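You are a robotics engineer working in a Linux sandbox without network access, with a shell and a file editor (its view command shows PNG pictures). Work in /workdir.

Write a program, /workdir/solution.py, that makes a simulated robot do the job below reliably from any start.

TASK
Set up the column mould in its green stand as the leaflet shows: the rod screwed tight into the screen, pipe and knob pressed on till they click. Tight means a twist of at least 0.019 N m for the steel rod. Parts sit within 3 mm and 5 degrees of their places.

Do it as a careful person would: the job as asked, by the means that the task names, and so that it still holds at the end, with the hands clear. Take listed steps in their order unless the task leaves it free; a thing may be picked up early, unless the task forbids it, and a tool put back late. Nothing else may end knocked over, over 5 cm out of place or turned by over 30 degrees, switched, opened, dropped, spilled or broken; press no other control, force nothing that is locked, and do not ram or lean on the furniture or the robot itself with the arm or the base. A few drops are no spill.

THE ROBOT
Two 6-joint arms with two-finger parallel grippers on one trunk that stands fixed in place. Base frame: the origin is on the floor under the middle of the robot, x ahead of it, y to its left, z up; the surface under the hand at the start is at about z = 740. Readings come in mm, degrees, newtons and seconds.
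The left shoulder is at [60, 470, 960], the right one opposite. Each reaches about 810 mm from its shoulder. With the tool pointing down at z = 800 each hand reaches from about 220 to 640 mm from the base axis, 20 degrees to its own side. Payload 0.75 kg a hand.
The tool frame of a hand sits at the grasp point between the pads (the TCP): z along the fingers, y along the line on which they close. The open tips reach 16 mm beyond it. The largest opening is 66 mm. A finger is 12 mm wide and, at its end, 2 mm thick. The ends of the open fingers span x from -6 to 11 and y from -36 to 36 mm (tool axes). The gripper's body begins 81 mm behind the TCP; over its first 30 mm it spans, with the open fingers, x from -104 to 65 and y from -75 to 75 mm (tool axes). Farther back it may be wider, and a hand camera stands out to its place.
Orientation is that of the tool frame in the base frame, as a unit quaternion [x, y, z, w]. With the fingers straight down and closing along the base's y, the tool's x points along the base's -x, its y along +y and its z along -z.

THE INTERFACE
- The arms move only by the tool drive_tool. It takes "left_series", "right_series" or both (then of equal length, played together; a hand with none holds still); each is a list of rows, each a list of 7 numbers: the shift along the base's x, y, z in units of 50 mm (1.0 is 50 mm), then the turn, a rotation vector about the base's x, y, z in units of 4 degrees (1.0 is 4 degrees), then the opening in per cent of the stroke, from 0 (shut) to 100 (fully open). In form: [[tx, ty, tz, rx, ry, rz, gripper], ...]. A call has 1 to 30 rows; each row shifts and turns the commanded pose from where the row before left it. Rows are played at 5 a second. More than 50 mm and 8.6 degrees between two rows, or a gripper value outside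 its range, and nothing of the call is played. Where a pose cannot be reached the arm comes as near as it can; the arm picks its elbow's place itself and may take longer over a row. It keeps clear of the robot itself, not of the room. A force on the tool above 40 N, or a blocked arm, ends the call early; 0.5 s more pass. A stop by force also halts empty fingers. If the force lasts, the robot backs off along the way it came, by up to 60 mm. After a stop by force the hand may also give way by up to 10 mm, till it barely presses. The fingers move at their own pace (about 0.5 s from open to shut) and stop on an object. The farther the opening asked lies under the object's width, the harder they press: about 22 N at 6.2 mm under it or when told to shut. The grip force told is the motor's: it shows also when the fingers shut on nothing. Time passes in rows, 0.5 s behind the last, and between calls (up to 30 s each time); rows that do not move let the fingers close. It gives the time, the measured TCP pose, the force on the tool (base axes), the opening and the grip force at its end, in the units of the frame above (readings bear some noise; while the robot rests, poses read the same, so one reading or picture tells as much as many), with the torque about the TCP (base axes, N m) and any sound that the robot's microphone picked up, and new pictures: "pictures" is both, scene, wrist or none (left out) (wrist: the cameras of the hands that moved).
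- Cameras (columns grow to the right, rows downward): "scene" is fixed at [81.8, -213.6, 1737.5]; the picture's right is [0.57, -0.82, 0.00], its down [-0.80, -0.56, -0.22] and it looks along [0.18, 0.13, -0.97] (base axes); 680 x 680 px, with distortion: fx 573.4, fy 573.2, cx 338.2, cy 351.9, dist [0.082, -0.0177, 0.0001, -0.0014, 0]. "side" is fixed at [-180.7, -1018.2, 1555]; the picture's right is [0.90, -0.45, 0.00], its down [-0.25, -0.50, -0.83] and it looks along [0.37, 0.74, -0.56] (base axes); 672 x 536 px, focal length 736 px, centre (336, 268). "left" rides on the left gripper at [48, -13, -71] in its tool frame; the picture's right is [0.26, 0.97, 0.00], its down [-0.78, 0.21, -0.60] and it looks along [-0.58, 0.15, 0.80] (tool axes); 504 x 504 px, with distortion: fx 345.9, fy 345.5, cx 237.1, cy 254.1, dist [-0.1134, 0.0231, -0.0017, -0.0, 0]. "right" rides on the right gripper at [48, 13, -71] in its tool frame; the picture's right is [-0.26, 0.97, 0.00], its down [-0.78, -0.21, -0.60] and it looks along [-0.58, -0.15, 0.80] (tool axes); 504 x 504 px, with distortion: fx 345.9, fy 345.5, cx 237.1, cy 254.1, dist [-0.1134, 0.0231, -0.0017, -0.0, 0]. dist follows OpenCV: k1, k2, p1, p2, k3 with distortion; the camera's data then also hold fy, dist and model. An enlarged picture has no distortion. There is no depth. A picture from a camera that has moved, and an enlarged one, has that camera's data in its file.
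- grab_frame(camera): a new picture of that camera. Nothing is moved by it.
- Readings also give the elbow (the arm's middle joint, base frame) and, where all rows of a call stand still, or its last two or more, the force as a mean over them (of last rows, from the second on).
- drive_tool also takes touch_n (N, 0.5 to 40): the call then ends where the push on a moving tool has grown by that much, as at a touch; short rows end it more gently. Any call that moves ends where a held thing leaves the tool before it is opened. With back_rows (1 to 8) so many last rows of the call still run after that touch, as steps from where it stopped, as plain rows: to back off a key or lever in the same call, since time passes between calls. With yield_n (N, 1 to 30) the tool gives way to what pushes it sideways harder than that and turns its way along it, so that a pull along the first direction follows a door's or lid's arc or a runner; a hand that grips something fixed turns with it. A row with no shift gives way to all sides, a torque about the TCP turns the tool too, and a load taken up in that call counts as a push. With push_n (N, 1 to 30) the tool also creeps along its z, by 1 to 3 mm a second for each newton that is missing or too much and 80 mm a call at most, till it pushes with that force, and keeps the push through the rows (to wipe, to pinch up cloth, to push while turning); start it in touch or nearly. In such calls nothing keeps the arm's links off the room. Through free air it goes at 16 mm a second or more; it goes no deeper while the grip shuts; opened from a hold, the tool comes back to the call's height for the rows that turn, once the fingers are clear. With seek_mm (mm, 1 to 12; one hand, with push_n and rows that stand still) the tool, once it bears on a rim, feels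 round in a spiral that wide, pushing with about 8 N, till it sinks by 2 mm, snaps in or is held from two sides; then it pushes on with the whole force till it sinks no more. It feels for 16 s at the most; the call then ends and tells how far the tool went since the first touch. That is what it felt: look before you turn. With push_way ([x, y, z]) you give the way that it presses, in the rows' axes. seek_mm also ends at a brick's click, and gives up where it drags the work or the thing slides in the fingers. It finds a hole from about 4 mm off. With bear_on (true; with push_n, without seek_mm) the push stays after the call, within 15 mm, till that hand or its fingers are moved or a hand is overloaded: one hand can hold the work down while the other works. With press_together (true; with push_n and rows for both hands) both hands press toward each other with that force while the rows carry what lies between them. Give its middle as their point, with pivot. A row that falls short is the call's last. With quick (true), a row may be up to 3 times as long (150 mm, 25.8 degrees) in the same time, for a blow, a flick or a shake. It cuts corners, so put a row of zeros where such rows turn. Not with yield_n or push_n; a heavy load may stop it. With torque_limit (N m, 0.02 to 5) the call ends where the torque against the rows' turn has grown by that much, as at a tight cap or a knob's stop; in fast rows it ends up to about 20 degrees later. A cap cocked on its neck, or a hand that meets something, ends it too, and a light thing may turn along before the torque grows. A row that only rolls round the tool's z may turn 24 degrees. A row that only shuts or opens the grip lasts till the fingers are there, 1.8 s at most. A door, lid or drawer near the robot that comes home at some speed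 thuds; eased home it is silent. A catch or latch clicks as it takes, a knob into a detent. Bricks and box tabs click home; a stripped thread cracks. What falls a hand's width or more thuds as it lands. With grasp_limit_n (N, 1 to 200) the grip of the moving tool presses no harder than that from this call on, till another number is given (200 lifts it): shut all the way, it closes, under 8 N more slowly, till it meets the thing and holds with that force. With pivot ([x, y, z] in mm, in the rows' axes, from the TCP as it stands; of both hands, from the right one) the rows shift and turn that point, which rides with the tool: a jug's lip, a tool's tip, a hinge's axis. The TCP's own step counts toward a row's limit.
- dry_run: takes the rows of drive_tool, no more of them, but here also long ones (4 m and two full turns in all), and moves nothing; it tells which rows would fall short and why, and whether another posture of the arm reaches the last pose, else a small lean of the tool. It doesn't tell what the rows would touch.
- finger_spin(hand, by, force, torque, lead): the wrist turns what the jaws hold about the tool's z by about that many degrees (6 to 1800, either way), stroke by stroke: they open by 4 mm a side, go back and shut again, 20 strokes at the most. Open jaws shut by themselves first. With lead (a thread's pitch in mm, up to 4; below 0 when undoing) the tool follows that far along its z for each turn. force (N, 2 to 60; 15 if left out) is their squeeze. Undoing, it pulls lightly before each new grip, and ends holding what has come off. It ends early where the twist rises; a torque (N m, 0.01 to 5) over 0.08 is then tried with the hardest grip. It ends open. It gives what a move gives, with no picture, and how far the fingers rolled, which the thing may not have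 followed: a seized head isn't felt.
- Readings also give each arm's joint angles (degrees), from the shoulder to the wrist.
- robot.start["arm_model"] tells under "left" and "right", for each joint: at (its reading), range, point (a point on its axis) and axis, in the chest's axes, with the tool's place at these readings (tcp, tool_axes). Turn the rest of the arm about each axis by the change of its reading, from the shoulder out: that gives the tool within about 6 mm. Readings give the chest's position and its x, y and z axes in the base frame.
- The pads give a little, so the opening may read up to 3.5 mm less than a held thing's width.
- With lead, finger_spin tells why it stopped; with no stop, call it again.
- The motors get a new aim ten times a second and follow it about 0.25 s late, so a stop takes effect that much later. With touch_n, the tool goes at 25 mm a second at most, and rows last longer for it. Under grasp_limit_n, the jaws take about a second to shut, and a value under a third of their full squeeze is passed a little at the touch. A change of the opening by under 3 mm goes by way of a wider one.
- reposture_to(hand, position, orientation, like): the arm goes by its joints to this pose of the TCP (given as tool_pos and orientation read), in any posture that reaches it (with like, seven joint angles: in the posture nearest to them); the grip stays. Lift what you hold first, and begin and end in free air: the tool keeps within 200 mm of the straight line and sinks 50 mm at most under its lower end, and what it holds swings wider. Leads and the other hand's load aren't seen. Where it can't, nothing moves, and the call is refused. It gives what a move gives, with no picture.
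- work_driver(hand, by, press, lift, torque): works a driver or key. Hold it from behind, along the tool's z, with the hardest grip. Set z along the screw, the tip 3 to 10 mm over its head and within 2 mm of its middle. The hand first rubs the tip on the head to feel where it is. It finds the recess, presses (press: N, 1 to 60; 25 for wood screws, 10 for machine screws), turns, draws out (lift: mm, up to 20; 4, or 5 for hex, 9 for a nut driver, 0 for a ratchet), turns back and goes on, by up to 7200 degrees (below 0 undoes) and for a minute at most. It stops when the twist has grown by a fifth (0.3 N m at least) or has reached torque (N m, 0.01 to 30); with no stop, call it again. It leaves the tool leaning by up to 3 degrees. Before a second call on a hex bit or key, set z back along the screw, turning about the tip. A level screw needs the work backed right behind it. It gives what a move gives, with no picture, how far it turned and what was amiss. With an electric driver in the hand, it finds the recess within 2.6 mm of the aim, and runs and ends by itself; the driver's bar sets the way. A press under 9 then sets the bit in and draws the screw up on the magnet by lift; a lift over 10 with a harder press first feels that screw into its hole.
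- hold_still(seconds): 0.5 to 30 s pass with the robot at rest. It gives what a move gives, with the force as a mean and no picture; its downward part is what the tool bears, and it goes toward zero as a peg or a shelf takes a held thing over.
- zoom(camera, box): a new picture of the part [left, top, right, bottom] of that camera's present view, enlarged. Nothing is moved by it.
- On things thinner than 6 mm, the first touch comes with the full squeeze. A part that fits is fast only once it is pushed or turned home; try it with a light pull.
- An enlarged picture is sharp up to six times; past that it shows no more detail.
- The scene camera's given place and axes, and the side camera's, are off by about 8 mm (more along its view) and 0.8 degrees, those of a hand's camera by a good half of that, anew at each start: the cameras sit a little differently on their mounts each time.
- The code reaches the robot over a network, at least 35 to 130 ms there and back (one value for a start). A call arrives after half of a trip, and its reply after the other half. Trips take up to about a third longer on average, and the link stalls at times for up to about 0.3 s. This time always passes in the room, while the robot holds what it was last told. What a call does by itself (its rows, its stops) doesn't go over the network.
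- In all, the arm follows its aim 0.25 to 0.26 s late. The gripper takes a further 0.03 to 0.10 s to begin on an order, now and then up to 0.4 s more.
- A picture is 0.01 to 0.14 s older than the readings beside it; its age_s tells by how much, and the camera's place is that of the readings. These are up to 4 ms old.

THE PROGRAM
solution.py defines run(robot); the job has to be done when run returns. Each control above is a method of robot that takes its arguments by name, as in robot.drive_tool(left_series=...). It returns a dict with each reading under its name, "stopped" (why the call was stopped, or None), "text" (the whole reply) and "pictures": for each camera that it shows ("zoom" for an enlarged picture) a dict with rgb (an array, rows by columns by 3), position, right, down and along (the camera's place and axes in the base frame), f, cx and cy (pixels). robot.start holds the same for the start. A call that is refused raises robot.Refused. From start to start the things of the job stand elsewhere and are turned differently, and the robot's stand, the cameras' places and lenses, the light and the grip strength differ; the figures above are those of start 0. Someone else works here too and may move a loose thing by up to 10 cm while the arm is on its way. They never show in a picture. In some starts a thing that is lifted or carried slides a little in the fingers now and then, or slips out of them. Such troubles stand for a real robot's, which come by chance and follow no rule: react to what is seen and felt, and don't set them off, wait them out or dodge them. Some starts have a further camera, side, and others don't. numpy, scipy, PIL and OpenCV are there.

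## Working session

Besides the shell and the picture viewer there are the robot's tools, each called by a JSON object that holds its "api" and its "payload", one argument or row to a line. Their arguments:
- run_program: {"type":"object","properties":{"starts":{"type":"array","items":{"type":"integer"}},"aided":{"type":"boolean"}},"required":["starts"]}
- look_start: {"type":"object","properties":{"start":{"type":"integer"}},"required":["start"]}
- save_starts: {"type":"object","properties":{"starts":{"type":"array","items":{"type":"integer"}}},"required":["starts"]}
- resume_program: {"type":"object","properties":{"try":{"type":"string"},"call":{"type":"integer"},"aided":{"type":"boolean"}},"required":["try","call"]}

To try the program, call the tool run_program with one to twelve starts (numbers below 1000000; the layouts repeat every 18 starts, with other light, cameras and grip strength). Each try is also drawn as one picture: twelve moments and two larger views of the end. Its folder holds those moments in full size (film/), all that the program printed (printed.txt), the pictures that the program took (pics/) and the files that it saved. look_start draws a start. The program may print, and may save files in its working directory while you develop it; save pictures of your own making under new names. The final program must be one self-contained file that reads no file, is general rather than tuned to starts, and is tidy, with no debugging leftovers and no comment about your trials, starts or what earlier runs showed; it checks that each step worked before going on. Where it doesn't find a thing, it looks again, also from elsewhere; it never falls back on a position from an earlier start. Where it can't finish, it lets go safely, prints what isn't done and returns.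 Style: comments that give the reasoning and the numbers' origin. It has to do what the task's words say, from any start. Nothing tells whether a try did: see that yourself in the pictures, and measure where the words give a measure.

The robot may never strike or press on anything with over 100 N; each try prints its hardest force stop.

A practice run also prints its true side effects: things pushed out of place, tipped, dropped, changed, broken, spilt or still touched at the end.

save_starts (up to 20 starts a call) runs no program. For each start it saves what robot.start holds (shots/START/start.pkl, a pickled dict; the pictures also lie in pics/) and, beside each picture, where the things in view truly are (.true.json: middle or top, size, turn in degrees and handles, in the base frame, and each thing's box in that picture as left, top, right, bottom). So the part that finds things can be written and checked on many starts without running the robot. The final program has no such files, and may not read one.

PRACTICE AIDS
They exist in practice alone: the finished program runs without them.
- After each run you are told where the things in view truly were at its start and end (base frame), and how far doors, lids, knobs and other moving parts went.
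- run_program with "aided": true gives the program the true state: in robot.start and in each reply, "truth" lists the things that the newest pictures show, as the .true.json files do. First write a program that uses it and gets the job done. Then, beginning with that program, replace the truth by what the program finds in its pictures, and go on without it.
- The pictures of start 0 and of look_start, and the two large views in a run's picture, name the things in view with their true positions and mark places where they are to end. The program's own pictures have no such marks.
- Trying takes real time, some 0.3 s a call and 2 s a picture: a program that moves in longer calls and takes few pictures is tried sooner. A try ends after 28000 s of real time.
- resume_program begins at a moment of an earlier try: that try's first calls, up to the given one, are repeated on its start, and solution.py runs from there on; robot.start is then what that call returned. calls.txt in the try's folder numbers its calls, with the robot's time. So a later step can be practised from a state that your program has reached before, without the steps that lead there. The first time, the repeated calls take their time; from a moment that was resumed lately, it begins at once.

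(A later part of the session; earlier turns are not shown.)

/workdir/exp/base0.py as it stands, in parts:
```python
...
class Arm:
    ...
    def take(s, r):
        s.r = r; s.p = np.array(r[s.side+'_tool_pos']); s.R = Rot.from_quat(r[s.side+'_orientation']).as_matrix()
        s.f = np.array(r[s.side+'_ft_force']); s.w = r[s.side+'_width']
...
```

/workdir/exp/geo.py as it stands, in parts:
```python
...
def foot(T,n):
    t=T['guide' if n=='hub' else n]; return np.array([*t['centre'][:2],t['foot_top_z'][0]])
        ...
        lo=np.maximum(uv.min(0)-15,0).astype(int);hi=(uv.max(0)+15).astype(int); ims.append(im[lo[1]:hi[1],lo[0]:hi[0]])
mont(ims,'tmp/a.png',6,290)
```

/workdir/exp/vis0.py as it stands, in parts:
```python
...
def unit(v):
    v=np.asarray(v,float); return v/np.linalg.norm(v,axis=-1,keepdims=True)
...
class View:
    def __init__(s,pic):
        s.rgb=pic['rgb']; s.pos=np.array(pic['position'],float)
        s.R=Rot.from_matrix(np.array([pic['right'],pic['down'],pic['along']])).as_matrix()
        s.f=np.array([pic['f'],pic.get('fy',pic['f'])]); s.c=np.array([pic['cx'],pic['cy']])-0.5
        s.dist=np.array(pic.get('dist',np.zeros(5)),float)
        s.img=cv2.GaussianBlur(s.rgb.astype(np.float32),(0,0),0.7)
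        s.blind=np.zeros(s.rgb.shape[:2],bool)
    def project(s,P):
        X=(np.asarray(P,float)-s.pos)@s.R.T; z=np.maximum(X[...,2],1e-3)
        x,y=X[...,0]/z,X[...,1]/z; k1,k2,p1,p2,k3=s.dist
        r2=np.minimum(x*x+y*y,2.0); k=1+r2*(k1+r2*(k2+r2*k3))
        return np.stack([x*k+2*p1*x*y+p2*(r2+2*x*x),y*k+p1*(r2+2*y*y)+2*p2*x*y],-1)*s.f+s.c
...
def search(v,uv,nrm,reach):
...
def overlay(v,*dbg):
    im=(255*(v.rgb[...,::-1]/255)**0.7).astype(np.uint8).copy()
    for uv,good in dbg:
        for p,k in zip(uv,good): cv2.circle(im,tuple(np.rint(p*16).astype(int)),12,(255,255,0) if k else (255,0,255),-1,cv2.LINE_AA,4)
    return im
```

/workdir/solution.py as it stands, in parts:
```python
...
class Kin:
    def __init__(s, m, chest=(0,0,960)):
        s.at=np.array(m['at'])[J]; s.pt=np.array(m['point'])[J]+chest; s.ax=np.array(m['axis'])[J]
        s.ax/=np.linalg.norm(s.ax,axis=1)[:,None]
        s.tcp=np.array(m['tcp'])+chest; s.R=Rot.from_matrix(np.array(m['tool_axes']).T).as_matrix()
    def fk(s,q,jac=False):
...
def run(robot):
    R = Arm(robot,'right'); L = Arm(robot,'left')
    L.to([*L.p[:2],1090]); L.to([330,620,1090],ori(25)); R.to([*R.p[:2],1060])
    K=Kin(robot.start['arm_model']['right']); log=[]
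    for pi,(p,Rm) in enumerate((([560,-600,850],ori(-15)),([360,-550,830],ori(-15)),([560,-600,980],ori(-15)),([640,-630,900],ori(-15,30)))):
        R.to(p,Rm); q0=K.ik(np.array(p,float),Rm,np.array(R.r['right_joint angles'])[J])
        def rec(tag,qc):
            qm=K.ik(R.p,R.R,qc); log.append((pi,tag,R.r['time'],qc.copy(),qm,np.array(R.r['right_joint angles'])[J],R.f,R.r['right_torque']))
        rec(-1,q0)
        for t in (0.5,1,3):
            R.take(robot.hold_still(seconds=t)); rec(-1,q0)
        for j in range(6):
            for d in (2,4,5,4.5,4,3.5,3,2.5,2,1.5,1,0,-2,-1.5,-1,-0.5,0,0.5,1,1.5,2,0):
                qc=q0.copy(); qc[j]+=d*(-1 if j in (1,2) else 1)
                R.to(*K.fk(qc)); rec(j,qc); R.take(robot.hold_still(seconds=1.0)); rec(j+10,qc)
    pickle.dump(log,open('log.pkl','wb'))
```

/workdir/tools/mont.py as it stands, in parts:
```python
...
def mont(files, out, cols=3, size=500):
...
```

{"api": "save_starts", "payload": {
  "starts": [38,39,40,41,42,43,44,45,46,47,48,49,50,51,52,53,54,55,56,57]
}}

```text
shots/38: start.pkl, pics/000_scene.true.json, pics/000_right.true.json, pics/000_left.true.json, pics/000_side.true.json
shots/39: start.pkl, pics/000_scene.true.json, pics/000_right.true.json, pics/000_left.true.json, pics/000_side.true.json
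shots/40: start.pkl, pics/000_scene.true.json, pics/000_right.true.json, pics/000_left.true.json, pics/000_side.true.json
shots/41: start.pkl, pics/000_scene.true.json, pics/000_right.true.json, pics/000_left.true.json, pics/000_side.true.json
shots/42: start.pkl, pics/000_scene.true.json, pics/000_right.true.json, pics/000_left.true.json, pics/000_side.true.json
shots/43: start.pkl, pics/000_scene.true.json, pics/000_right.true.json, pics/000_left.true.json, pics/000_side.true.json
shots/44: start.pkl, pics/000_scene.true.json, pics/000_right.true.json, pics/000_left.true.json, pics/000_side.true.json
shots/45: start.pkl, pics/000_scene.true.json, pics/000_right.true.json, pics/000_left.true.json, pics/000_side.true.json
shots/46: start.pkl, pics/000_scene.true.json, pics/000_right.true.json, pics/000_left.true.json, pics/000_side.true.json
shots/47: start.pkl, pics/000_scene.true.json, pics/000_right.true.json, pics/000_left.true.json, pics/000_side.true.json
shots/48: start.pkl, pics/000_scene.true.json, pics/000_right.true.json, pics/000_left.true.json, pics/000_side.true.json
shots/49: start.pkl, pics/000_scene.true.json, pics/000_right.true.json, pics/000_left.true.json, pics/000_side.true.json
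shots/50: start.pkl, pics/000_scene.true.json, pics/000_right.true.json, pics/000_left.true.json, pics/000_side.true.json
shots/51: start.pkl, pics/000_scene.true.json, pics/000_right.true.json, pics/000_left.true.json, pics/000_side.true.json
shots/52: start.pkl, pics/000_scene.true.json, pics/000_right.true.json, pics/000_left.true.json, pics/000_side.true.json
shots/53: start.pkl, pics/000_scene.true.json, pics/000_right.true.json, pics/000_left.true.json, pics/000_side.true.json
shots/54: start.pkl, pics/000_scene.true.json, pics/000_right.true.json, pics/000_left.true.json, pics/000_side.true.json
shots/55: start.pkl, pics/000_scene.true.json, pics/000_right.true.json, pics/000_left.true.json, pics/000_side.true.json
shots/56: start.pkl, pics/000_scene.true.json, pics/000_right.true.json, pics/000_left.true.json, pics/000_side.true.json
shots/57: start.pkl, pics/000_scene.true.json, pics/000_right.true.json, pics/000_left.true.json, pics/000_side.true.json
```

```bash
cd /workdir; cat > exp/fing.py <<'EOF'
import sys; sys.path[:0]=['exp','tools']
from base0 import *; from vis0 import *; from mont import mont
obs=[]; Ps=[];Rs=[]
for s in range(58):
    st=pickle.load(open(f'shots/{s}/start.pkl','rb'))
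    for side in ('right','left'):
        v=View(st['pictures'][side]); R=Rot.from_quat(st[side+'_orientation']).as_matrix()
        m=np.diag([1,1 if side=='right' else -1,1]); Ps.append(m@R.T@(v.pos-st[side+'_tool_pos'])); Rs.append(np.diag([m[1,1],1,1])@v.R@R@m)
        obs.append([v,m,np.zeros(6)])
P0=np.mean(Ps,0); R0=Rot.from_matrix(np.mean(Rs,0)).as_matrix(); print(P0,np.std(Ps,0),R0.round(4).tolist())
def setv(o,x):
    v,m,_=o; v.pos=m@P0+x[:3]; v.R=np.diag([m[1,1],1,1])@R0@m@Rot.from_rotvec(x[3:],degrees=True).as_matrix().T
def model(g):
    L=[((g[0],g[1],14),(g[2],g[3],-30)),((-3.5,g[4],g[5]),(3.5,g[6],g[7])),((g[8],g[9],14),(g[10],g[11],-40))]
    P=[];T=[]
    for sg in (1,-1):
        for (a,b),n in zip(L,(30,12,40)):
            a=(np.array(a)+[0,33,0])*[1,sg,1]; b=(np.array(b)+[0,33,0])*[1,sg,1]
            P.append(np.linspace(a,b,n)); T.append(np.tile(unit(b-a),(n,1)))
    return np.vstack(P),np.vstack(T)
# first guess by triangulating hand-picked mean outlines
from scipy.optimize import least_squares
o=obs[0]; setv(o,np.zeros(6))
hand=[((352,157),(500,172)),((352,157),(353,193)),((353,193),(500,490)),((117,214),(0,288)),((117,214),(131,241)),((131,241),(88,500))]
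def res(g):
    P,_=model(g); uv=o[0].project(P); r=[];k=0
    for (a,b),n in zip(hand,(30,12,40)*2):
        t=unit(np.subtract(b,a)); r.append((uv[k:k+n]-a)@[t[1],-t[0]]); k+=n
    return np.r_[np.concatenate(r),(g-g0)*0.5]
g0=np.array([6,2,25,10,0,16,0,16,-6,0,-12,0.]); g=least_squares(res,g0).x; print(g)
def edges(v,g):
    P,T=model(g); uv=v.project(P); n=unit(v.project(P+0.1*T)-uv)[:,::-1]*[1,-1]; return uv,n,((uv>4)&(uv<499)).all(1)
for o in obs:
    v=o[0]; gr=np.log(v.img.mean(2)+10); gr=cv2.GaussianBlur(gr,(0,0),2); gx=cv2.Sobel(gr,-1,1,0);gy=cv2.Sobel(gr,-1,0,1)
    setv(o,np.zeros(6)); uv,n,ok=edges(v,g); P=model(g)[0][ok]; n=n[ok]
    S=np.stack(np.meshgrid(np.arange(-8,8.1,.7),np.arange(-8,8.1,.7),np.arange(-12,12.1,1.5)),-1).reshape(-1,3)@v.R
    p=np.rint(v.project(P[None]-S[:,None])).astype(int).clip(0,503)
    o[2][:3]=S[np.abs(gx[p[...,1],p[...,0]]*n[:,0]+gy[p[...,1],p[...,0]]*n[:,1]).clip(0,1).sum(1).argmax()]
for it,reach in enumerate((8,6,4,3,3,2,2,2,2,2)):
    N=12+6*len(obs); H=np.zeros((N,N)); b=np.zeros(N); rs=[]
    for k,o in enumerate(obs):
        v=o[0]; setv(o,o[2]); uv,n,ok=edges(v,g); d,gm=search(v,uv,n,reach); w=ok*np.minimum(gm/10,1)/(1+(d/(reach/3))**2); rs.append(np.where(ok,d,np.nan))
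        Jm=[((v.project(model(g+1e-3*e)[0])-uv)*n).sum(1)/1e-3 for e in np.eye(12)]; P=model(g)[0]
        for e in np.eye(6): setv(o,o[2]+1e-3*e); Jm.append(((v.project(P)-uv)*n).sum(1)/1e-3)
        Jm=np.array(Jm).T*w[:,None]; ix=np.r_[0:12,12+6*k:18+6*k]; H[np.ix_(ix,ix)]+=Jm.T@Jm*4; b[ix]+=Jm.T@(d*w)*4
        pw=1/np.array([2.5,2.5,2.5,.3,.3,.3])**2; H[ix[12:],ix[12:]]+=pw; b[ix[12:]]-=pw*o[2]
    x=np.linalg.solve(H,b); g=g+x[:12]
    for k,o in enumerate(obs): o[2]=o[2]+x[12+6*k:18+6*k]
    print(reach,g,np.nanmedian(np.abs(rs)))
X=np.array([o[2] for o in obs]); print(X.std(0),np.abs(X).max(0),X[::2].mean(0),X[1::2].mean(0)); print(np.nanmedian(rs,0))
ims=[]
for o in obs[2:4]:
    setv(o,o[2]); uv,n,ok=edges(o[0],g); ims.append(overlay(o[0],(uv,ok)))
mont(ims,'tmp/a.png',2,600)
EOF
python3 exp/fing.py 2>&1 | grep -v -i warn
```

```text
[ 48.05  12.83 -70.83] [0.7  0.61 0.45] [[-0.2562, 0.9666, 0.0004], [-0.7758, -0.2054, -0.5966], [-0.5766, -0.1531, 0.8026]]
[  6.17   9.7   12.44  39.04  -0.36  13.66   0.19  14.74   0.35  -0.88 -21.3    5.2 ]
8 [ 13.76 -14.83  22.46   5.05  -7.49  -4.36  -7.83  -3.17  14.55  -8.54  -5.72  -2.8 ] 1.1579028517007828
6 [ 13.75 -14.71  21.93   7.46  -7.69  -5.09  -8.01  -3.62  14.72  -8.67  -4.9   -3.26] 0.7891707718372345
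4 [ 13.22 -12.68  21.87   7.64  -7.6   -4.81  -7.84  -3.    14.31  -8.51  -5.19  -3.1 ] 0.26538583636283875
3 [ 12.98 -11.74  21.91   7.49  -7.62  -4.87  -7.81  -2.9   14.33  -8.53  -5.19  -3.1 ] 0.1657925248146057
3 [ 12.89 -11.4   21.9    7.5   -7.63  -4.91  -7.76  -2.78  14.32  -8.53  -5.22  -3.08] 0.12287729978561401
2 [ 12.91 -11.4   21.92   7.42  -7.64  -4.92  -7.73  -2.71  14.33  -8.54  -5.2   -3.09] 0.1101783961057663
2 [ 12.91 -11.39  21.93   7.39  -7.64  -4.91  -7.7   -2.66  14.33  -8.54  -5.2   -3.09] 0.10525334626436234
2 [ 12.9  -11.39  21.93   7.38  -7.65  -4.9   -7.68  -2.59  14.33  -8.54  -5.2   -3.09] 0.10482296347618103
2 [ 12.91 -11.4   21.93   7.37  -7.65  -4.89  -7.66  -2.55  14.33  -8.54  -5.2   -3.09] 0.10539839416742325
2 [ 12.91 -11.4   21.94   7.36  -7.65  -4.88  -7.65  -2.53  14.32  -8.53  -5.21  -3.08] 0.10512422025203705
[2.8  3.64 3.84 0.24 0.26 0.26] [7.81 7.46 8.83 0.75 0.62 0.66] [ 0.17 -2.69 -0.21  0.03 -0.    0.03] [-0.17  2.89  0.21 -0.05  0.   -0.03]
[ 0.08 -0.23 -0.1   0.24  0.03 -0.16  0.04 -0.01 -0.94 -0.68  0.03  0.03  0.02  0.04  0.03  0.03  0.01 -0.    0.02  0.02  0.02  0.02  0.   -0.01  0.    0.01 -0.02 -0.02 -0.03 -0.02  0.35  0.06  0.11
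 -0.07 -0.1   0.09 -0.03  0.1   0.12 -0.1  -0.2  -0.21 -0.05 -0.17 -0.15 -0.22 -0.21  0.11  0.01  0.03 -0.12 -0.33 -0.58  1.2   0.   -0.01 -0.    0.   -0.02 -0.02 -0.03 -0.01 -0.01  0.    0.01 -0.02
 -0.01 -0.   -0.01  0.   -0.01 -0.   -0.    0.01  0.01  0.01  0.   -0.    0.    0.   -0.    0.02  0.07 -0.11 -0.16 -0.02 -0.37 -0.16 -0.08 -0.04  0.66  0.77  0.01 -0.02 -0.02 -0.03 -0.01 -0.02 -0.02
 -0.01 -0.01 -0.   -0.    0.   -0.    0.01  0.01 -0.01 -0.01 -0.   -0.01 -0.03 -0.32 -0.12 -0.15 -0.32 -0.16 -0.08 -0.14 -0.11 -0.24  0.06 -0.09 -0.2   0.03 -0.02 -0.1  -0.01  0.14  0.16 -0.26 -0.21
  0.05 -0.05  0.13 -1.24  0.   -0.01 -0.    0.01  0.01 -0.   -0.01  0.02  0.01  0.02  0.01 -0.   -0.    0.03  0.02 -0.   -0.    0.01 -0.    0.    0.01 -0.   -0.   -0.   -0.01  0.01 -0.03  0.  ]
```

View /workdir/tmp/a.png

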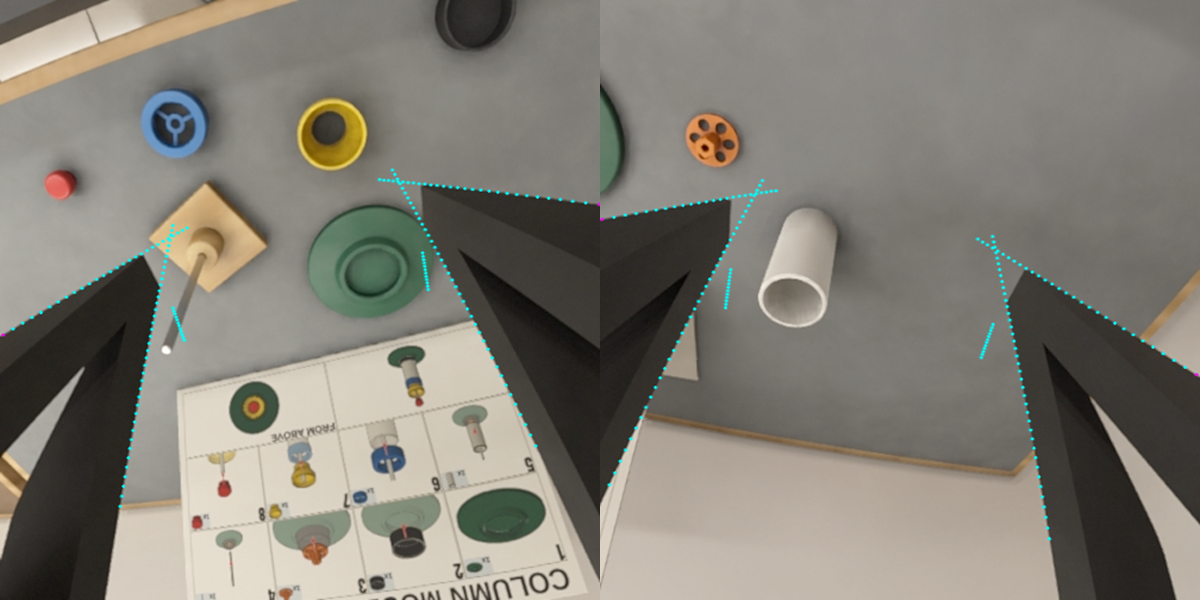

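```bash
cd /workdir; python3 - <<'EOF'
s=open('exp/fing.py').read()
s=s.replace("pw=1/np.array([2.5,2.5,2.5,.3,.3,.3])**2;","pw=1/np.array([25,25,25,.3,.3,.3])**2;")
s=s.replace("    x=np.linalg.solve(H,b)","""    for j in (4,6): H[j,j]+=1e6; b[j]-=1e6*g[j]
    for j in range(3):
        a=np.zeros(N); a[12+j::6]=[(o[1][j,j]) for o in obs]; H+=np.outer(a,a)*0.01; b-=0.01*a*sum(o[2][j]*o[1][j,j] for o in obs)
    x=np.linalg.solve(H,b)""")
s=s.replace("g=least_squares(res,g0).x","g=least_squares(res,g0).x; g[[4,6]]=0").replace("; print(np.nanmedian(rs,0))","; print(np.nanmedian(rs,0)[::3])").replace("    print(reach,g,","    if it>7: print(reach,g,")
open('exp/fing.py','w').write(s)
EOF
python3 exp/fing.py 2>&1 | grep -v -i warn
```

```text
  X=np.array([o[2] for o in obs]); print(X.std(0),np.abs(X).max(0),X[::2].mean(0),X[1::2].mean(0)); print(np.nanmedian(rs,0)[::3])
[ 48.05  12.83 -70.83] [0.7  0.61 0.45] [[-0.2562, 0.9666, 0.0004], [-0.7758, -0.2054, -0.5966], [-0.5766, -0.1531, 0.8026]]
[  6.17   9.7   12.44  39.04   0.    13.66   0.    14.74   0.35  -0.88 -21.3    5.2 ]
2 [  8.39   3.44  17.5   21.86   0.    16.24   0.    16.57  -2.74   0.22 -21.96   5.52] 0.05802052840590477
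2 [  8.4    3.42  17.51  21.83  -0.    16.28   0.    16.56  -2.74   0.22 -21.96   5.52] 0.05768212676048279
[3.51 2.99 4.88 0.26 0.26 0.27] [ 9.83  6.75 11.11  0.85  0.64  0.69] [ 0.22 -0.02 -0.27 -0.   -0.    0.06] [-0.22  0.23  0.27 -0.02  0.   -0.09]
[ 0.   -0.01 -0.02  0.    0.02 -0.01  0.   -0.01 -0.01  0.01 -1.57  0.05  0.11 -0.04  0.01  0.01 -0.   -0.01 -0.   -0.01 -0.01  0.   -0.01  0.    0.01  0.01  0.01  0.01  0.01  0.    0.01 -0.   -0.01
 -0.02  0.   -0.03   nan   nan  0.52 -0.16 -0.04  0.1  -0.02 -0.02  0.01  0.01 -0.01  0.01  0.    0.01 -0.01  0.   -0.01  0.   -0.01]
```

View /workdir/tmp/a.png

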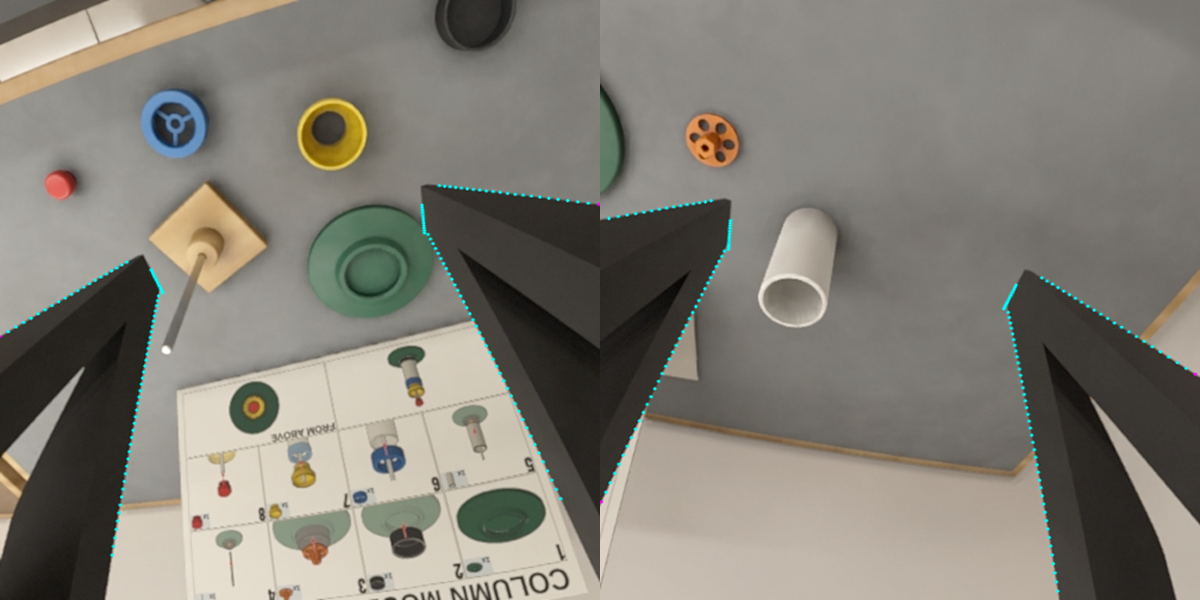

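```bash
cd /workdir; mkdir -p src; cat > src/a_head.py <<'EOF'
"""Sets up the column mould in its stand, in the order of the leaflet."""
from dataclasses import dataclass, replace

import cv2
import numpy as np
from scipy.spatial.transform import Rotation

TABLE = 740.0
UP = np.array([0.0, 0.0, 1.0])

# Every part is a solid of revolution. These are the half sections as (radius, height over the
# foot) in mm, counter-clockwise, measured on enlarged pictures of the kit.
SECTIONS = {
    "stand": [[(0, 0), (69.3, 0), (70, 0.7), (70, 6.8), (69.4, 8), (68, 9.1), (40, 15), (36, 23.6),
               (35.2, 24), (31.5, 24), (30, 22.5), (30, 14), (0, 14)]],
    "cup": [[(0, 0), (28.3, 0), (29.3, 1), (29.3, 26), (27.5, 26), (26.3, 24.8), (26.3, 4), (0, 4)]],
    "screen": [[(0, 0), (22, 0), (22, 4), (7.9, 4), (7.9, 22), (3.4, 22), (3.4, 8), (0, 8)]],
    "rod": [[(0, 0), (3, 0), (3, 8), (4, 8), (4, 174.2), (3.2, 175), (0, 175)]],
    "pipe": [[(23, 0), (25, 0), (26, 1), (26, 109), (25, 110), (23, 110)]],
    "guide": [[(26.5, 0), (29.3, 0), (29.3, 20.6), (28.9, 21), (21, 21), (20, 20), (20, 9), (26.5, 9)],
              [(4.75, 9), (8.5, 9), (8.5, 12), (4.75, 12)]],
    "collar": [[(16.5, 0), (19.3, 0), (19.3, 10), (29.3, 26), (29.3, 40), (26.6, 40), (26.6, 27), (16.5, 11)]],
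    "knob": [[(0, 0), (11, 0), (11, 8), (14, 9), (14, 18.2), (13.5, 20.1), (12.1, 21.5), (10.2, 22), (0, 22)]],
    "holder": [[(0, 12), (18, 12), (16, 47), (15, 48), (4.6, 48), (4.6, 16), (0, 16)]],
}
SECTIONS = {name: [np.array(s, float) for s in loops] for name, loops in SECTIONS.items()}
RADIUS = {name: loops[0][:, 0].max() for name, loops in SECTIONS.items()}
HEIGHT = {name: loops[0][:, 1].max() for name, loops in SECTIONS.items()}


class Trouble(Exception):
    """A step did not work."""


# ---------------------------------------------------------------- geometry

def unit(v):
    v = np.asarray(v, float)
    return v / np.maximum(np.linalg.norm(v, axis=-1, keepdims=True), 1e-12)


def norm(v):
    return np.linalg.norm(v, axis=-1)


def turn(degrees):
    """Rotation matrix of a rotation vector."""
    return Rotation.from_rotvec(degrees, degrees=True).as_matrix()


def turn_of(matrix):
    return Rotation.from_matrix(matrix).as_rotvec(degrees=True)


def angle(a, b):
    return np.degrees(np.arctan2(norm(np.cross(a, b)), np.dot(a, b)))


def swing(a, b):
    """The least rotation that takes direction a to direction b."""
    return turn(unit(np.cross(a, b)) * angle(a, b))


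def basis(axis):
    """Rows: two directions across the axis, then the axis."""
    u = unit(np.cross([0, 1, 0] if abs(axis[1]) < 0.9 else [1, 0, 0], axis))
    return np.array([u, np.cross(axis, u), axis])


def heading(v):
    return np.degrees(np.arctan2(v[1], v[0]))


def level(degrees):
    return np.array([np.cos(np.radians(degrees)), np.sin(np.radians(degrees)), 0.0])


def downward(yaw, lean=0.0):
    """Tool axes with the fingers down, leaning so that they point toward the heading yaw."""
    return turn(UP * yaw) @ turn([0, -lean, 0]) @ np.diag([-1.0, 1.0, -1.0])


@dataclass(frozen=True, eq=False)
class Body:
    """A part with the middle of its foot and the direction of its axis."""
    name: str
    foot: np.ndarray
    axis: np.ndarray

    def at(self, height):
        return self.foot + height * self.axis

    def moved(self, shift, rotation=np.eye(3)):
        return Body(self.name, rotation @ self.foot + shift, rotation @ self.axis)

    def offset(self, point):
        """A point's vector from the axis, and its height over the foot."""
        height = (point - self.foot) @ self.axis
        return point - self.at(height), height

EOF
cat > src/b_vision.py <<'EOF'

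# ---------------------------------------------------------------- pictures

class View:
    """A picture with its camera's model."""

    def __init__(self, picture):
        self.rgb = np.ascontiguousarray(picture["rgb"], np.uint8)
        self.pos = np.array(picture["position"], float)
        self.axes = Rotation.from_matrix([picture[k] for k in ("right", "down", "along")]).as_matrix()
        self.f = np.array([picture["f"], picture.get("fy", picture["f"])], float)
        self.centre = np.array([picture["cx"], picture["cy"]]) - 0.5
        self.dist = np.array(picture.get("dist", np.zeros(5)), float)
        self.size = np.array(self.rgb.shape[1::-1])
        self.smooth = cv2.GaussianBlur(self.rgb.astype(np.float32), (0, 0), 0.7)
        self.blind = np.zeros(self.rgb.shape[:2], np.uint8)

    def project(self, points):
        local = (np.asarray(points, float) - self.pos) @ self.axes.T
        depth = np.maximum(local[..., 2], 1.0)
        x, y = local[..., 0] / depth, local[..., 1] / depth
        k1, k2, p1, p2, k3 = self.dist
        r2 = np.minimum(x * x + y * y, 2.0)  # the lens model only holds within the picture
        k = 1 + r2 * (k1 + r2 * (k2 + r2 * k3))
        bent = [x * k + 2 * p1 * x * y + p2 * (r2 + 2 * x * x), y * k + p1 * (r2 + 2 * y * y) + 2 * p2 * x * y]
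        return np.stack(bent, -1) * self.f + self.centre

    def ray(self, pixels):
        flat = (np.asarray(pixels, float) - self.centre) / self.f
        straight = cv2.undistortPoints(flat.reshape(-1, 1, 2), np.eye(3), self.dist).reshape(flat.shape)
        return unit(np.concatenate([straight, np.ones(flat.shape[:-1] + (1,))], -1) @ self.axes)

    def on_level(self, pixels, z):
        ray = self.ray(pixels)
        return self.pos + ray * (z - self.pos[2]) / np.minimum(ray[..., 2:], -0.01)

    def scale(self, point):
        """Pixels to the millimetre at a point."""
        return self.f[0] / max((point - self.pos) @ self.axes[2], 20.0)

    def sample(self, image, pixels):
        at = np.rint(np.clip(pixels, 0, self.size - 1)).astype(int)
        return image[at[..., 1], at[..., 0]]

    def shows(self, pixels):
        inside = ((pixels > 3) & (pixels < self.size - 4)).all(-1)
        return inside & (self.sample(self.blind, pixels) == 0)

    def normals(self, points, tangents):
        """Where edge points lie in the picture, and the edges' normals there."""
        pixels = self.project(points)
        return pixels, unit(self.project(points + 0.1 * tangents) - pixels)[:, ::-1] * [1, -1]

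    def nearest_edges(self, pixels, normals, reach):
        """Along each normal: how far off the best colour step lies (px), and its strength."""
        steps = np.arange(-reach - 1, reach + 1.01, 0.5)
        line = 0
        for aside in (-1.5, 0, 1.5):
            start = pixels + aside * normals[:, ::-1] * [1, -1]
            at = (start[:, None] + steps[:, None] * normals[:, None]).astype(np.float32)
            line = line + cv2.remap(self.smooth, at[..., 0], at[..., 1], cv2.INTER_CUBIC,
                                    borderMode=cv2.BORDER_REPLICATE) / 3
        slope = norm(line[:, 2:] - line[:, :-2])
        steps, middle = steps[2:-2], slope[:, 1:-1]
        peak = (middle >= slope[:, 2:]) & (middle > slope[:, :-2])
        best = (peak * np.sqrt(middle) * np.exp(-(steps / reach) ** 2)).argmax(1)
        rows = np.arange(len(pixels))
        a, b, c = (slope[rows, best + i] for i in range(3))
        vertex = np.clip(0.25 * (a - c) / np.minimum(a - 2 * b + c, -1e-6), -0.25, 0.25)
        return steps[best] + vertex, b * peak[rows, best]

    def likely_shifts(self, points, tangents, slack, depth_slack, count=3):
        """The shifts, within the slack (mm), that best lay a set of edge points on edges."""
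        middle = points.mean(0)
        scale, sight = self.scale(middle), unit(middle - self.pos)
        pixels, normals = self.normals(points, tangents)
        step = max(1.5, slack * scale / 16)
        soft = cv2.GaussianBlur(np.sqrt(self.smooth), (0, 0), 0.8 * step)  # the root lifts dark edges
        du, dv = (cv2.Sobel(soft, -1, *order) * step for order in ((1, 0), (0, 1)))
        side = np.arange(-np.ceil(slack * scale / step), slack * scale / step + 1) * step / scale
        across = np.stack(np.meshgrid(side, side), -1).reshape(-1, 2) @ self.axes[:2]
        growth = norm(self.project(points + sight) - pixels).mean()
        layers = int(min(6, np.ceil(depth_slack * growth / step)))
        shifts = np.vstack([across + d * sight for d in np.linspace(-depth_slack, depth_slack, 2 * layers + 1)])
        at = self.project(points + shifts[:, None])
        du, dv = self.sample(du, at), self.sample(dv, at)
        normals = normals.astype(np.float32)
        over = norm(du * normals[:, :1] + dv * normals[:, 1:])
        along = norm(du * normals[:, 1:] - dv * normals[:, :1])
        score = ((over - along) / (over + along + 4) * self.shows(at)).sum(1)
        found = []
        for _ in range(count):
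            best = score.argmax()
            found.append(shifts[best])
            score[norm(at[:, ::8] - at[best, ::8]).mean(1) < 2.5 * step] = -np.inf
        return found


def section_edges(section, eye):
    """Edge points of a solid of revolution seen from eye, in its own axes.

    Gives points, tangents and whether each is an outline (one face turned to the eye and one away)
    rather than a crease, which only shows by its shading.
    """
    along = np.roll(section, -1, 0) - section
    way = unit(along)
    around = (np.arange(96) + 0.5) * 2 * np.pi / 96
    far, bearing = np.hypot(*eye[:2]), np.arctan2(eye[1], eye[0])
    facing = (way[:, 1:] * (far * np.cos(around - bearing) - section[:, :1])
              - way[:, :1] * (eye[2] - section[:, 1:])) > 0
    rows = []
    for i, (r, h) in enumerate(section):
        bend = np.degrees(np.arctan2(way[i - 1, 0] * way[i, 1] - way[i - 1, 1] * way[i, 0], way[i - 1] @ way[i]))
        outline = (facing[i] != facing[i - 1]) & (bend > 0)
        keep = (outline | (facing[i] & facing[i - 1] & (abs(bend) > 35))) & (r > 0)
        keep &= np.arange(96) % (1 if r > 10 else 3) == 0
        c, s = np.cos(around[keep]), np.sin(around[keep])
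        rows.append(np.c_[r * c, r * s, h + 0 * c, -s, c, 0 * c, outline[keep]])
        if way[i, 1] > 0.1 and norm(along[i]) > 3:
            graze = (r + way[i, 0] / way[i, 1] * (eye[2] - h)) / max(far, 1e-6)
            count = int(norm(along[i]) / 2)
            rs, hs = (section[i] + (np.arange(count)[:, None] + 0.5) / count * along[i]).T
            for sign in (1, -1) if abs(graze) < 1 else ():
                c, s = np.cos(bearing + sign * np.arccos(graze)), np.sin(bearing + sign * np.arccos(graze))
                rest = np.tile([way[i, 0] * c, way[i, 0] * s, way[i, 1], 1], (count, 1))
                rows.append(np.c_[rs * c, rs * s, hs, rest])
    rows = np.vstack(rows)
    return rows[:, :3], rows[:, 3:6], rows[:, 6] > 0


def hides(body, eye, points):
    """Which of the points the body hides from the eye."""
    axes = basis(body.axis)
    p = (points - body.foot) @ axes.T
    length, d = norm(eye - points), unit(eye - points) @ axes.T
    hit = np.zeros(len(p), bool)
    for section in SECTIONS[body.name]:
        for (r0, h0), (r1, h1) in zip(section, np.roll(section, -1, 0)):
            if h0 == h1:
                t = (h0 - p[:, 2]) / (d[:, 2] + 1e-12)
                r = norm(p[:, :2] + t[:, None] * d[:, :2])
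                hit |= (t > 0.6) & (t < length) & ((r - r0) * (r - r1) < 0)
            elif max(r0, r1) > 0:
                k = (r1 - r0) / (h1 - h0)
                r = r0 + k * (p[:, 2] - h0)
                a = (d[:, :2] ** 2).sum(1) - (k * d[:, 2]) ** 2 + 1e-12
                b = (p[:, :2] * d[:, :2]).sum(1) - k * d[:, 2] * r
                square = b * b - a * ((p[:, :2] ** 2).sum(1) - r * r)
                for sign in (1, -1):
                    t = (sign * np.sqrt(np.maximum(square, 0)) - b) / a
                    h = p[:, 2] + t * d[:, 2]
                    hit |= (square > 1e-3) & (t > 0.6) & (t < length) & ((h - h0) * (h - h1) < 0)
    return hit


def visible_edges(view, body, others):
    axes = basis(body.axis)
    eye = axes @ (view.pos - body.foot)
    points, tangents, outline = map(np.concatenate, zip(*(section_edges(s, eye) for s in SECTIONS[body.name])))
    keep = np.ones(len(points), bool)
    if body.name == "screen":  # its boss is a hexagon: good for hiding things, but not round
        keep = np.abs(norm(points[:, :2]) - 7.9) > 0.1
    points, tangents = points @ axes + body.foot, tangents @ axes
    keep &= view.shows(view.project(points))
    for solid in (body, *others):
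        keep[keep] = ~hides(solid, view.pos, points[keep])
    return points[keep], tangents[keep], outline[keep]


def edge_step(view, points, tangents, weights, motions, reach, prior, pull):
    """One robust least-squares step of some motions that lays edge points on the picture's edges.

    prior @ step = pull is what is known beforehand. Also gives which points lay on an edge already.
    """
    pixels, normals = view.normals(points, tangents)
    off, strength = view.nearest_edges(pixels, normals, reach)
    effect = np.stack([((view.project(points + 1e-3 * m) - pixels) * normals).sum(1) * 1e3 for m in motions], 1)
    step = np.zeros(len(motions))
    for spread in reach / np.array([1.5, 3, 5, 5]):
        w = weights * np.minimum(strength / 8, 1) / (1 + ((off - effect @ step) / spread) ** 2)
        step = np.linalg.lstsq(np.vstack([effect * w[:, None], prior]), np.r_[off * w, pull], rcond=None)[0]
    return step, (np.abs(off) < 1) & (strength > 2.5)


def fit(view, guess, others=(), slack=4.0, height=None, tilt=3.0):
    """Fits a part's edges to a picture. Gives the body and the share of its outline that matched.

    slack and height (mm) and tilt (degrees) say how far off the guess may be; others may hide it.
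    """
    height = slack if height is None else height
    points, tangents, outline = visible_edges(view, guess, others)
    if outline.sum() < 12:
        return guess, 0.0
    pivot = guess.offset(points[outline].mean(0))[1]
    some = np.flatnonzero(outline)[::max(1, outline.sum() // 70)]
    best, best_score, best_share = guess, 0, 0.0
    for shift in view.likely_shifts(points[some], tangents[some], slack, height):
        body, share, score = guess.moved(shift), 0.0, 0
        for reach in (7, 5, 4, 3, 2, 2, 2):
            p, t, is_outline = visible_edges(view, body, others)
            if is_outline.sum() < 12:
                score = 0
                break
            axes, middle = basis(body.axis), body.at(pivot)
            motions = [*axes, *(np.radians(np.cross(a, p - middle)) for a in axes[:2])]
            trust = 1 / np.array([slack, slack, height, tilt, tilt])
            back = np.r_[axes @ (guess.at(pivot) - middle), axes[:2] @ np.degrees(np.cross(body.axis, guess.axis))]
            weights = np.where(is_outline, 1.0, 0.3 * (reach <= 3))
            step, matched = edge_step(view, p, t, weights, motions, reach, np.diag(trust), trust * back)
            axis = turn(step[3:] @ axes[:2]) @ body.axis
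            body = Body(body.name, middle + step[:3] @ axes - pivot * axis, axis)
            share = matched[is_outline].mean()
            score = share + 0.3 * matched.mean()
        if score > best_score:
            best, best_score, best_share = body, score, share
        if best_share > 0.9:
            break
    return best, best_share

EOF
cat > src/c_arm.py <<'EOF'

# ---------------------------------------------------------------- the arms

# A hand camera's nominal place and axes in the right tool's frame (the left is its mirror image).
CAMERA_PLACE = np.array([48.05, 12.83, -70.83])
CAMERA_AXES = np.array([[-0.2562, 0.9666, 0.0004], [-0.7758, -0.2054, -0.5966], [-0.5766, -0.1531, 0.8026]])
# The three straight edges that outline a finger in that camera: (x, distance outward from the pad, z).
FINGER_EDGES = np.array([[(8.40, 3.42, 14), (17.51, 21.83, -30)],
                         [(-0.5, 0, 16.42), (6.5, 0, 16.66)],
                         [(-2.74, 0.22, 14), (-21.96, 5.52, -40)]])
# A box round a finger, likewise: corners at the tip, then at the root.
FINGER_HULL = np.array([[(8, 0, 16.6), (8, 2.5, 16.6), (-2, 2.5, 16.6), (-2, 0, 16.6)],
                        [(23.7, 7.5, -60), (23.7, 34.4, -60), (-29, 34.4, -60), (-29, 7.5, -60)]])
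STROKE = 66.0
JOINTS = [0, 1, 3, 4, 5, 6]  # the third of the seven readings is a dummy
SHOULDER = 1
# How far (degrees) a joint's aim must lead it before its friction gives way.
PLAY = np.array([0.17, 1.0, 0.22, 0.18, 0.25, 0.2])


class Arm:
    """One arm with its camera.

    Poses are in the frame in which this arm's readings are right. The room is a few millimetres
    and degrees off in that frame, so whatever the hand works on is measured with its own camera.
    """

    def __init__(self, robot, side):
        self.robot, self.side = robot, side
        start = robot.start
        model, chest = start["arm_model"][side], np.array(start["chest position"])
        self.zero = np.array(model["at"])[JOINTS]
        self.limits = np.array(model["range"])[JOINTS]
        self.pivots = np.array(model["point"])[JOINTS] + chest
        self.hinges = unit(np.array(model["axis"])[JOINTS])
        self.zero_pos = np.array(model["tcp"]) + chest
        self.zero_rot = Rotation.from_matrix(np.transpose(model["tool_axes"])).as_matrix()
        self.shoulder = self.pivots[SHOULDER]
        self.heard = []
        self.read(start)
        self.aim = self.q.copy()   # the commanded pose, as joint angles
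        self.sag = np.zeros(6)     # aim - angle in free air, friction aside
        self.lead = np.zeros(6)    # the share of aim - angle that friction holds
        self.grip = STROKE
        self.sign = 1 if side == "right" else -1
        mirror = np.diag([1, self.sign, 1])
        self.camera_place = mirror @ CAMERA_PLACE
        self.camera_axes = np.diag([self.sign, 1, 1]) @ Rotation.from_matrix(CAMERA_AXES).as_matrix() @ mirror

    def read(self, reply):
        self.reply = reply
        self.pos = np.array(reply[self.side + "_tool_pos"], float)
        self.rot = Rotation.from_quat(reply[self.side + "_orientation"]).as_matrix()
        self.width = reply[self.side + "_width"]
        self.q = self.solve(self.pos, self.rot, np.array(reply[self.side + "_joint angles"])[JOINTS])

    def forward(self, q):
        """Tool position, axes and Jacobian (mm and degrees for each degree) at joint angles q."""
        rot, shift, hinges, pivots = np.eye(3), np.zeros(3), [], []
        for hinge, pivot, step in zip(self.hinges, self.pivots, turn(self.hinges * (q - self.zero)[:, None])):
            hinges.append(rot @ hinge)
            pivots.append(rot @ pivot + shift)
            shift = shift + rot @ (pivot - step @ pivot)
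            rot = rot @ step
        pos = rot @ self.zero_pos + shift
        return pos, rot @ self.zero_rot, np.c_[np.radians(np.cross(hinges, pos - np.array(pivots))), hinges].T

    def solve(self, pos, rot, q):
        for _ in range(30):
            p, r, jacobian = self.forward(q)
            error = np.r_[pos - p, turn_of(rot @ r.T)]
            if np.abs(error).max() < 0.005:
                break
            step = np.linalg.solve(jacobian.T @ jacobian + 1e-3 * np.eye(6), jacobian.T @ error)
            q = q + step * min(1, 15 / np.abs(step).max())
        return q

    def drive(self, aims, **options):
        """Plays a list of joint aims as rows; a leap is split so as to keep within a row's limits."""
        rows = []
        pos, rot, _ = self.forward(self.aim)
        for aim in aims:
            p, r, _ = self.forward(aim)
            shift, spin = p - pos, turn_of(r @ rot.T)
            count = int(max(norm(shift) / 48, norm(spin) / 8.4)) + 1
            row = [*(shift / 50 / count), *(spin / 4 / count), np.clip(100 * self.grip / STROKE, 0, 100)]
            rows += [[float(v) for v in row]] * count
            pos, rot = p, r
        self.aim = aims[-1]
        for i in range(0, len(rows), 30):
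            self.read(self.robot.drive_tool(**{self.side + "_series": rows[i:i + 30]}, **options))
            if self.reply["stopped"]:
                self.lead = np.zeros(6)
                self.aim = self.q + self.sag
                return False
        return True

    def move(self, pos, rot=None, pace=25.0, free=True):
        """Goes straight to a pose at pace mm a row, each joint's aim leading it by its play."""
        rot = self.rot if rot is None else rot
        shift, spin = pos - self.pos, turn_of(rot @ self.rot.T)
        count = int(max(norm(shift) / pace, norm(spin) / 7)) + 1
        q, aims = self.q, []
        for share in np.arange(1, count + 1) / count:
            last, q = q, self.solve(self.pos + share * shift, turn(share * spin) @ self.rot, q)
            self.lead = np.clip(self.lead + 12 * PLAY * (q - last), -PLAY, PLAY)
            aims.append(q + self.sag + self.lead)
        done = self.drive(aims + aims[-1:])
        if done and free:
            self.sag = self.aim - self.q - self.lead
        return done

    def trim(self, pos, rot, point=np.zeros(3), within=0.5, tries=6):
        """Closes in on a pose by the readings, until a point (tool frame) is within so many mm.

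        The shoulder sticks over some 20 mm of its aim. So it is left where it is unless it is far
        off, and elbow and wrist make up for it at the cost of a slight lean.
        """
        for _ in range(tries):
            miss = pos + rot @ point - self.pos - self.rot @ point
            spin = turn_of(rot @ self.rot.T)
            if norm(miss * [1, 1, 0.5]) < within and norm(spin) < max(0.8, within):
                break
            jacobian = self.forward(self.q)[2]
            jacobian[:3] += np.radians(np.cross(jacobian[3:].T, self.rot @ point)).T
            weight = np.array([1, 1, 0.5, 0.5, 0.5, 0.5])
            step = np.linalg.solve(jacobian, np.r_[miss, spin])
            if abs(step[SHOULDER]) < 0.5:
                jacobian[:, SHOULDER] = 0
                step = np.linalg.lstsq(jacobian * weight[:, None], np.r_[miss, spin] * weight, rcond=None)[0]
                self.lead[SHOULDER] *= 0.3
            self.lead = np.clip(self.lead + 12 * PLAY * step, -PLAY, PLAY)
            self.drive([self.q + step + self.sag + self.lead] * 2)
            self.sag = self.aim - self.q - self.lead

    def set_grip(self, width, **options):
        self.grip = width
        self.drive([self.aim] * 3, **options)

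    def to_tool(self, body):
        return body.moved(-self.rot.T @ self.pos, self.rot.T)

    def from_tool(self, body):
        return body.moved(self.pos, self.rot)

    def mount(self, view):
        """Gives a hand picture its calibrated place, and blinds it where the fingers are."""
        view.pos, view.axes = self.pos + self.rot @ self.camera_place, self.camera_axes @ self.rot.T
        for side in (1, -1):
            slices = (np.linspace(*FINGER_HULL, 8) + [0, self.width / 2, 0]) * [1, side, 1]
            pixels = np.clip(view.project(slices @ self.rot.T + self.pos), -2e4, 2e4).astype(np.int32)
            for i in range(7):
                cv2.fillConvexPoly(view.blind, cv2.convexHull(pixels[i:i + 2].reshape(-1, 2)), 1)
        view.blind = cv2.dilate(view.blind, np.ones((2 * int(view.f[0] / 85) + 1,) * 2, np.uint8))
        return view

    def look(self):
        self.lens = self.robot.grab_frame(camera=self.side)["pictures"][self.side]
        return self.mount(View(self.lens))

    def look_closely(self, point, radius):
        """An enlarged picture of what lies within a radius (mm) of a point."""
        wide = self.mount(View(self.lens))
        half = np.clip(radius * wide.scale(point), wide.size[0] / 12, wide.size[0] / 2)
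        middle = np.clip(wide.project(point), half, wide.size - half)
        box = [int(v) for v in (*(middle - half), *(middle + half))]
        return self.mount(View(self.robot.zoom(camera=self.side, box=box)["pictures"]["zoom"]))

    def calibrate(self):
        """Finds how the camera sits on its mount from the outlines of the open fingers."""
        view = self.look()
        view.pos, view.axes, view.blind[:] = self.camera_place, self.camera_axes, 0
        lines = [(edge + [0, self.width / 2, 0]) * [1, side, 1] for edge in FINGER_EDGES for side in (1, -1)]
        points = np.vstack([np.linspace(a, b, 20) for a, b in lines])
        tangents = np.repeat([unit(b - a) for a, b in lines], 20, 0)
        seen = view.shows(view.project(points))
        view.pos = view.pos - view.likely_shifts(points[seen], tangents[seen], 11, 16, count=1)[0]
        twist = np.zeros(3)
        for reach in (10, 7, 5, 3, 2, 2, 2):
            seen = view.shows(view.project(points))
            motions = [*np.eye(3), *(np.radians(np.cross(a, points - view.pos)) for a in np.eye(3))]
            step, matched = edge_step(view, points, tangents, seen, motions, reach,
                                      np.diag([0.02] * 3 + [0.7] * 3), np.r_[0, 0, 0, -0.7 * twist])
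            twist += step[3:]
            view.pos, view.axes = view.pos - step[:3], view.axes @ turn(step[3:])
        if matched[seen].mean() < 0.75:
            return False
        self.camera_place, self.camera_axes = view.pos, view.axes
        return True

EOF
cat > tools/dev.py <<'EOF'

# ================= development hooks (not in the final program)
import pickle, time, os
np.set_printoptions(precision=2, suppress=True, linewidth=200)
DEV = dict(n=0, calls=0, log=[], views=[], verbose=True)
def truth(r):
    out = {}
    for t in r.get('truth', []):
        out[t['name'].split()[-1]] = t
    return out
def tbody(T, n):
    return Body(n, np.array([*T[n]['centre'][:2], T[n]['foot_top_z'][0]], float), UP)
def tshow(r, *names):
    T = truth(r)
    print('   TRUE', '; '.join(f"{n} {T[n]['centre']} z{T[n]['foot_top_z']} tilt {T[n]['tilt']} yaw {T[n]['yaw']}" for n in names if n in T))
def draw(view, body, others, im):
    p, t, o = visible_edges(view, body, others)
    if len(p):
        px, nr = view.normals(p, t); off, st = view.nearest_edges(px, nr, 2)
        for a, g, k in zip(px, (np.abs(off) < 1) & (st > 2.5), o):
            cv2.circle(im, tuple(np.rint(a * 16).astype(int)), 12 if k else 6, (255, 255, 0) if g else (255, 0, 255), -1, cv2.LINE_AA, 4)
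def canvas(view):
    return (255 * (view.rgb[..., ::-1] / 255) ** 0.7).astype(np.uint8).copy()
_fit = fit
def fit(view, guess, others=(), *a, **k):
    body, share = _fit(view, guess, others, *a, **k)
    if not hasattr(view, 'im'):
        view.im = canvas(view); DEV['n'] += 1; view.tag = f"v{DEV['calls']:04d}"; view.fits = []
    draw(view, body, others, view.im); cv2.imwrite(view.tag + '.jpg', view.im)
    pack = lambda b: (b.name, b.foot, b.axis)
    view.fits.append((pack(guess), [pack(o) for o in others], a, k, pack(body), share))
    pickle.dump(dict(png=cv2.imencode('.png', view.rgb)[1], blind=cv2.imencode('.png', view.blind)[1], fits=view.fits,
                     **{n: getattr(view, n) for n in ('pos', 'axes', 'f', 'centre', 'dist')}), open(view.tag + '.pkl', 'wb'))
    if DEV['verbose']:
        print(f"   {view.tag} fit {body.name} {body.foot} tilt {np.degrees(body.axis[:2])} q {share:.2f} moved {body.foot - guess.foot}")
    return body, share
class Spy:
    def __init__(self, robot):
        self._r = robot; self.start = robot.start; self.Refused = robot.Refused; self.last = robot.start
    def __getattr__(self, name):
        f = getattr(self._r, name)
        def call(**k):
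            DEV['calls'] += 1
            r = f(**k); self.last = r
            if name not in ('grab_frame', 'zoom'):
                ex = [l for l in r['text'].split('\n') if not l.startswith(('left_', 'right_', 'left joints', 'right joints', 'chest', 'time'))]
                if ex or r['stopped']: print(f"   [{DEV['calls']} {name} t={r.get('time')}] stopped={r['stopped']}", ex)
            return r
        return call
def ashow(a, tag=''):
    r = a.reply
    print(f"   [{DEV['calls']} t={r['time']}] {tag} {a.side} p {a.pos} z-axis {np.degrees(a.rot[:2, 2])} F {np.array(r[a.side + '_ft_force'])} T {r[a.side + '_torque']} w {a.width} {r[a.side + '_grasp_force']} aim-q-sag {a.aim - a.q - a.sag}")
EOF
cat > exp/t1.py <<'EOF'
def run(robot):
    robot = Spy(robot); T = truth(robot.start)
    R, L = Arm(robot, 'right'), Arm(robot, 'left')
    print(R.calibrate(), R.camera_place, L.calibrate(), L.camera_place)
    L.move(np.array([330, 500, 1060.]), downward(0))
    st = tbody(T, 'stand'); yaw = heading(st.foot - R.shoulder)
    R.move(st.at(260), downward(yaw)); R.move(st.at(140), downward(yaw)); print(R.calibrate(), R.camera_place)
    for y in (0, 30, 60, 90, 60, 30, 0, -30, -60, -90, 0):
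        R.move(st.at(140), downward(yaw + y)); ashow(R, y); b, q = fit(R.look(), st, slack=15)
    rng = np.random.default_rng(0)
    for i in range(10):
        p = st.at(100) + rng.normal(0, 10 if i < 5 else 2, 3); rot = downward(yaw); pt = np.array([0, 0, 100.])
        R.move(p, rot); e = [R.pos + R.rot @ pt - p - rot @ pt]
        for k in range(6):
            n = DEV['calls']; R.trim(p, rot, pt, 0.4, 1)
            if n == DEV['calls']: break
            e.append(R.pos + R.rot @ pt - p - rot @ pt)
        print(*[x.round(1) for x in e], turn_of(R.rot @ rot.T)); b, q = fit(R.look(), b)
    rot = swing(UP, b.axis) @ downward(yaw + 90)
    p = b.at(60) + 33 * rot[:, 1]
    R.grip = 30; R.move(p, rot); R.trim(p, rot); b, q = fit(R.look(), b, slack=8)
    p = b.at(32) + 33 * rot[:, 1] - 3 * rot[:, 0]
    R.move(p, rot, 8); R.trim(p, rot); b, q = fit(R.look(), b); ashow(R)
    R.set_grip(0); ashow(R)
    for i in range(5):
        R.move(p + UP * 10 * (i + 1), rot, 5, free=False); ashow(R); tshow(robot.last, 'stand')
    R.look()
    R.move(p, rot, 5, free=False)
    for i in range(6):
        R.move(p - level(yaw) * 20 * (i + 1), rot, 5, free=False); ashow(R); tshow(robot.last, 'stand')
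    R.move(R.pos, rot, free=False); R.set_grip(30); R.move(R.pos + UP * 150); tshow(robot.last, 'stand')
EOF
cat src/[abc]_*.py tools/dev.py exp/t1.py > solution.py
```

```text
(no output)
```

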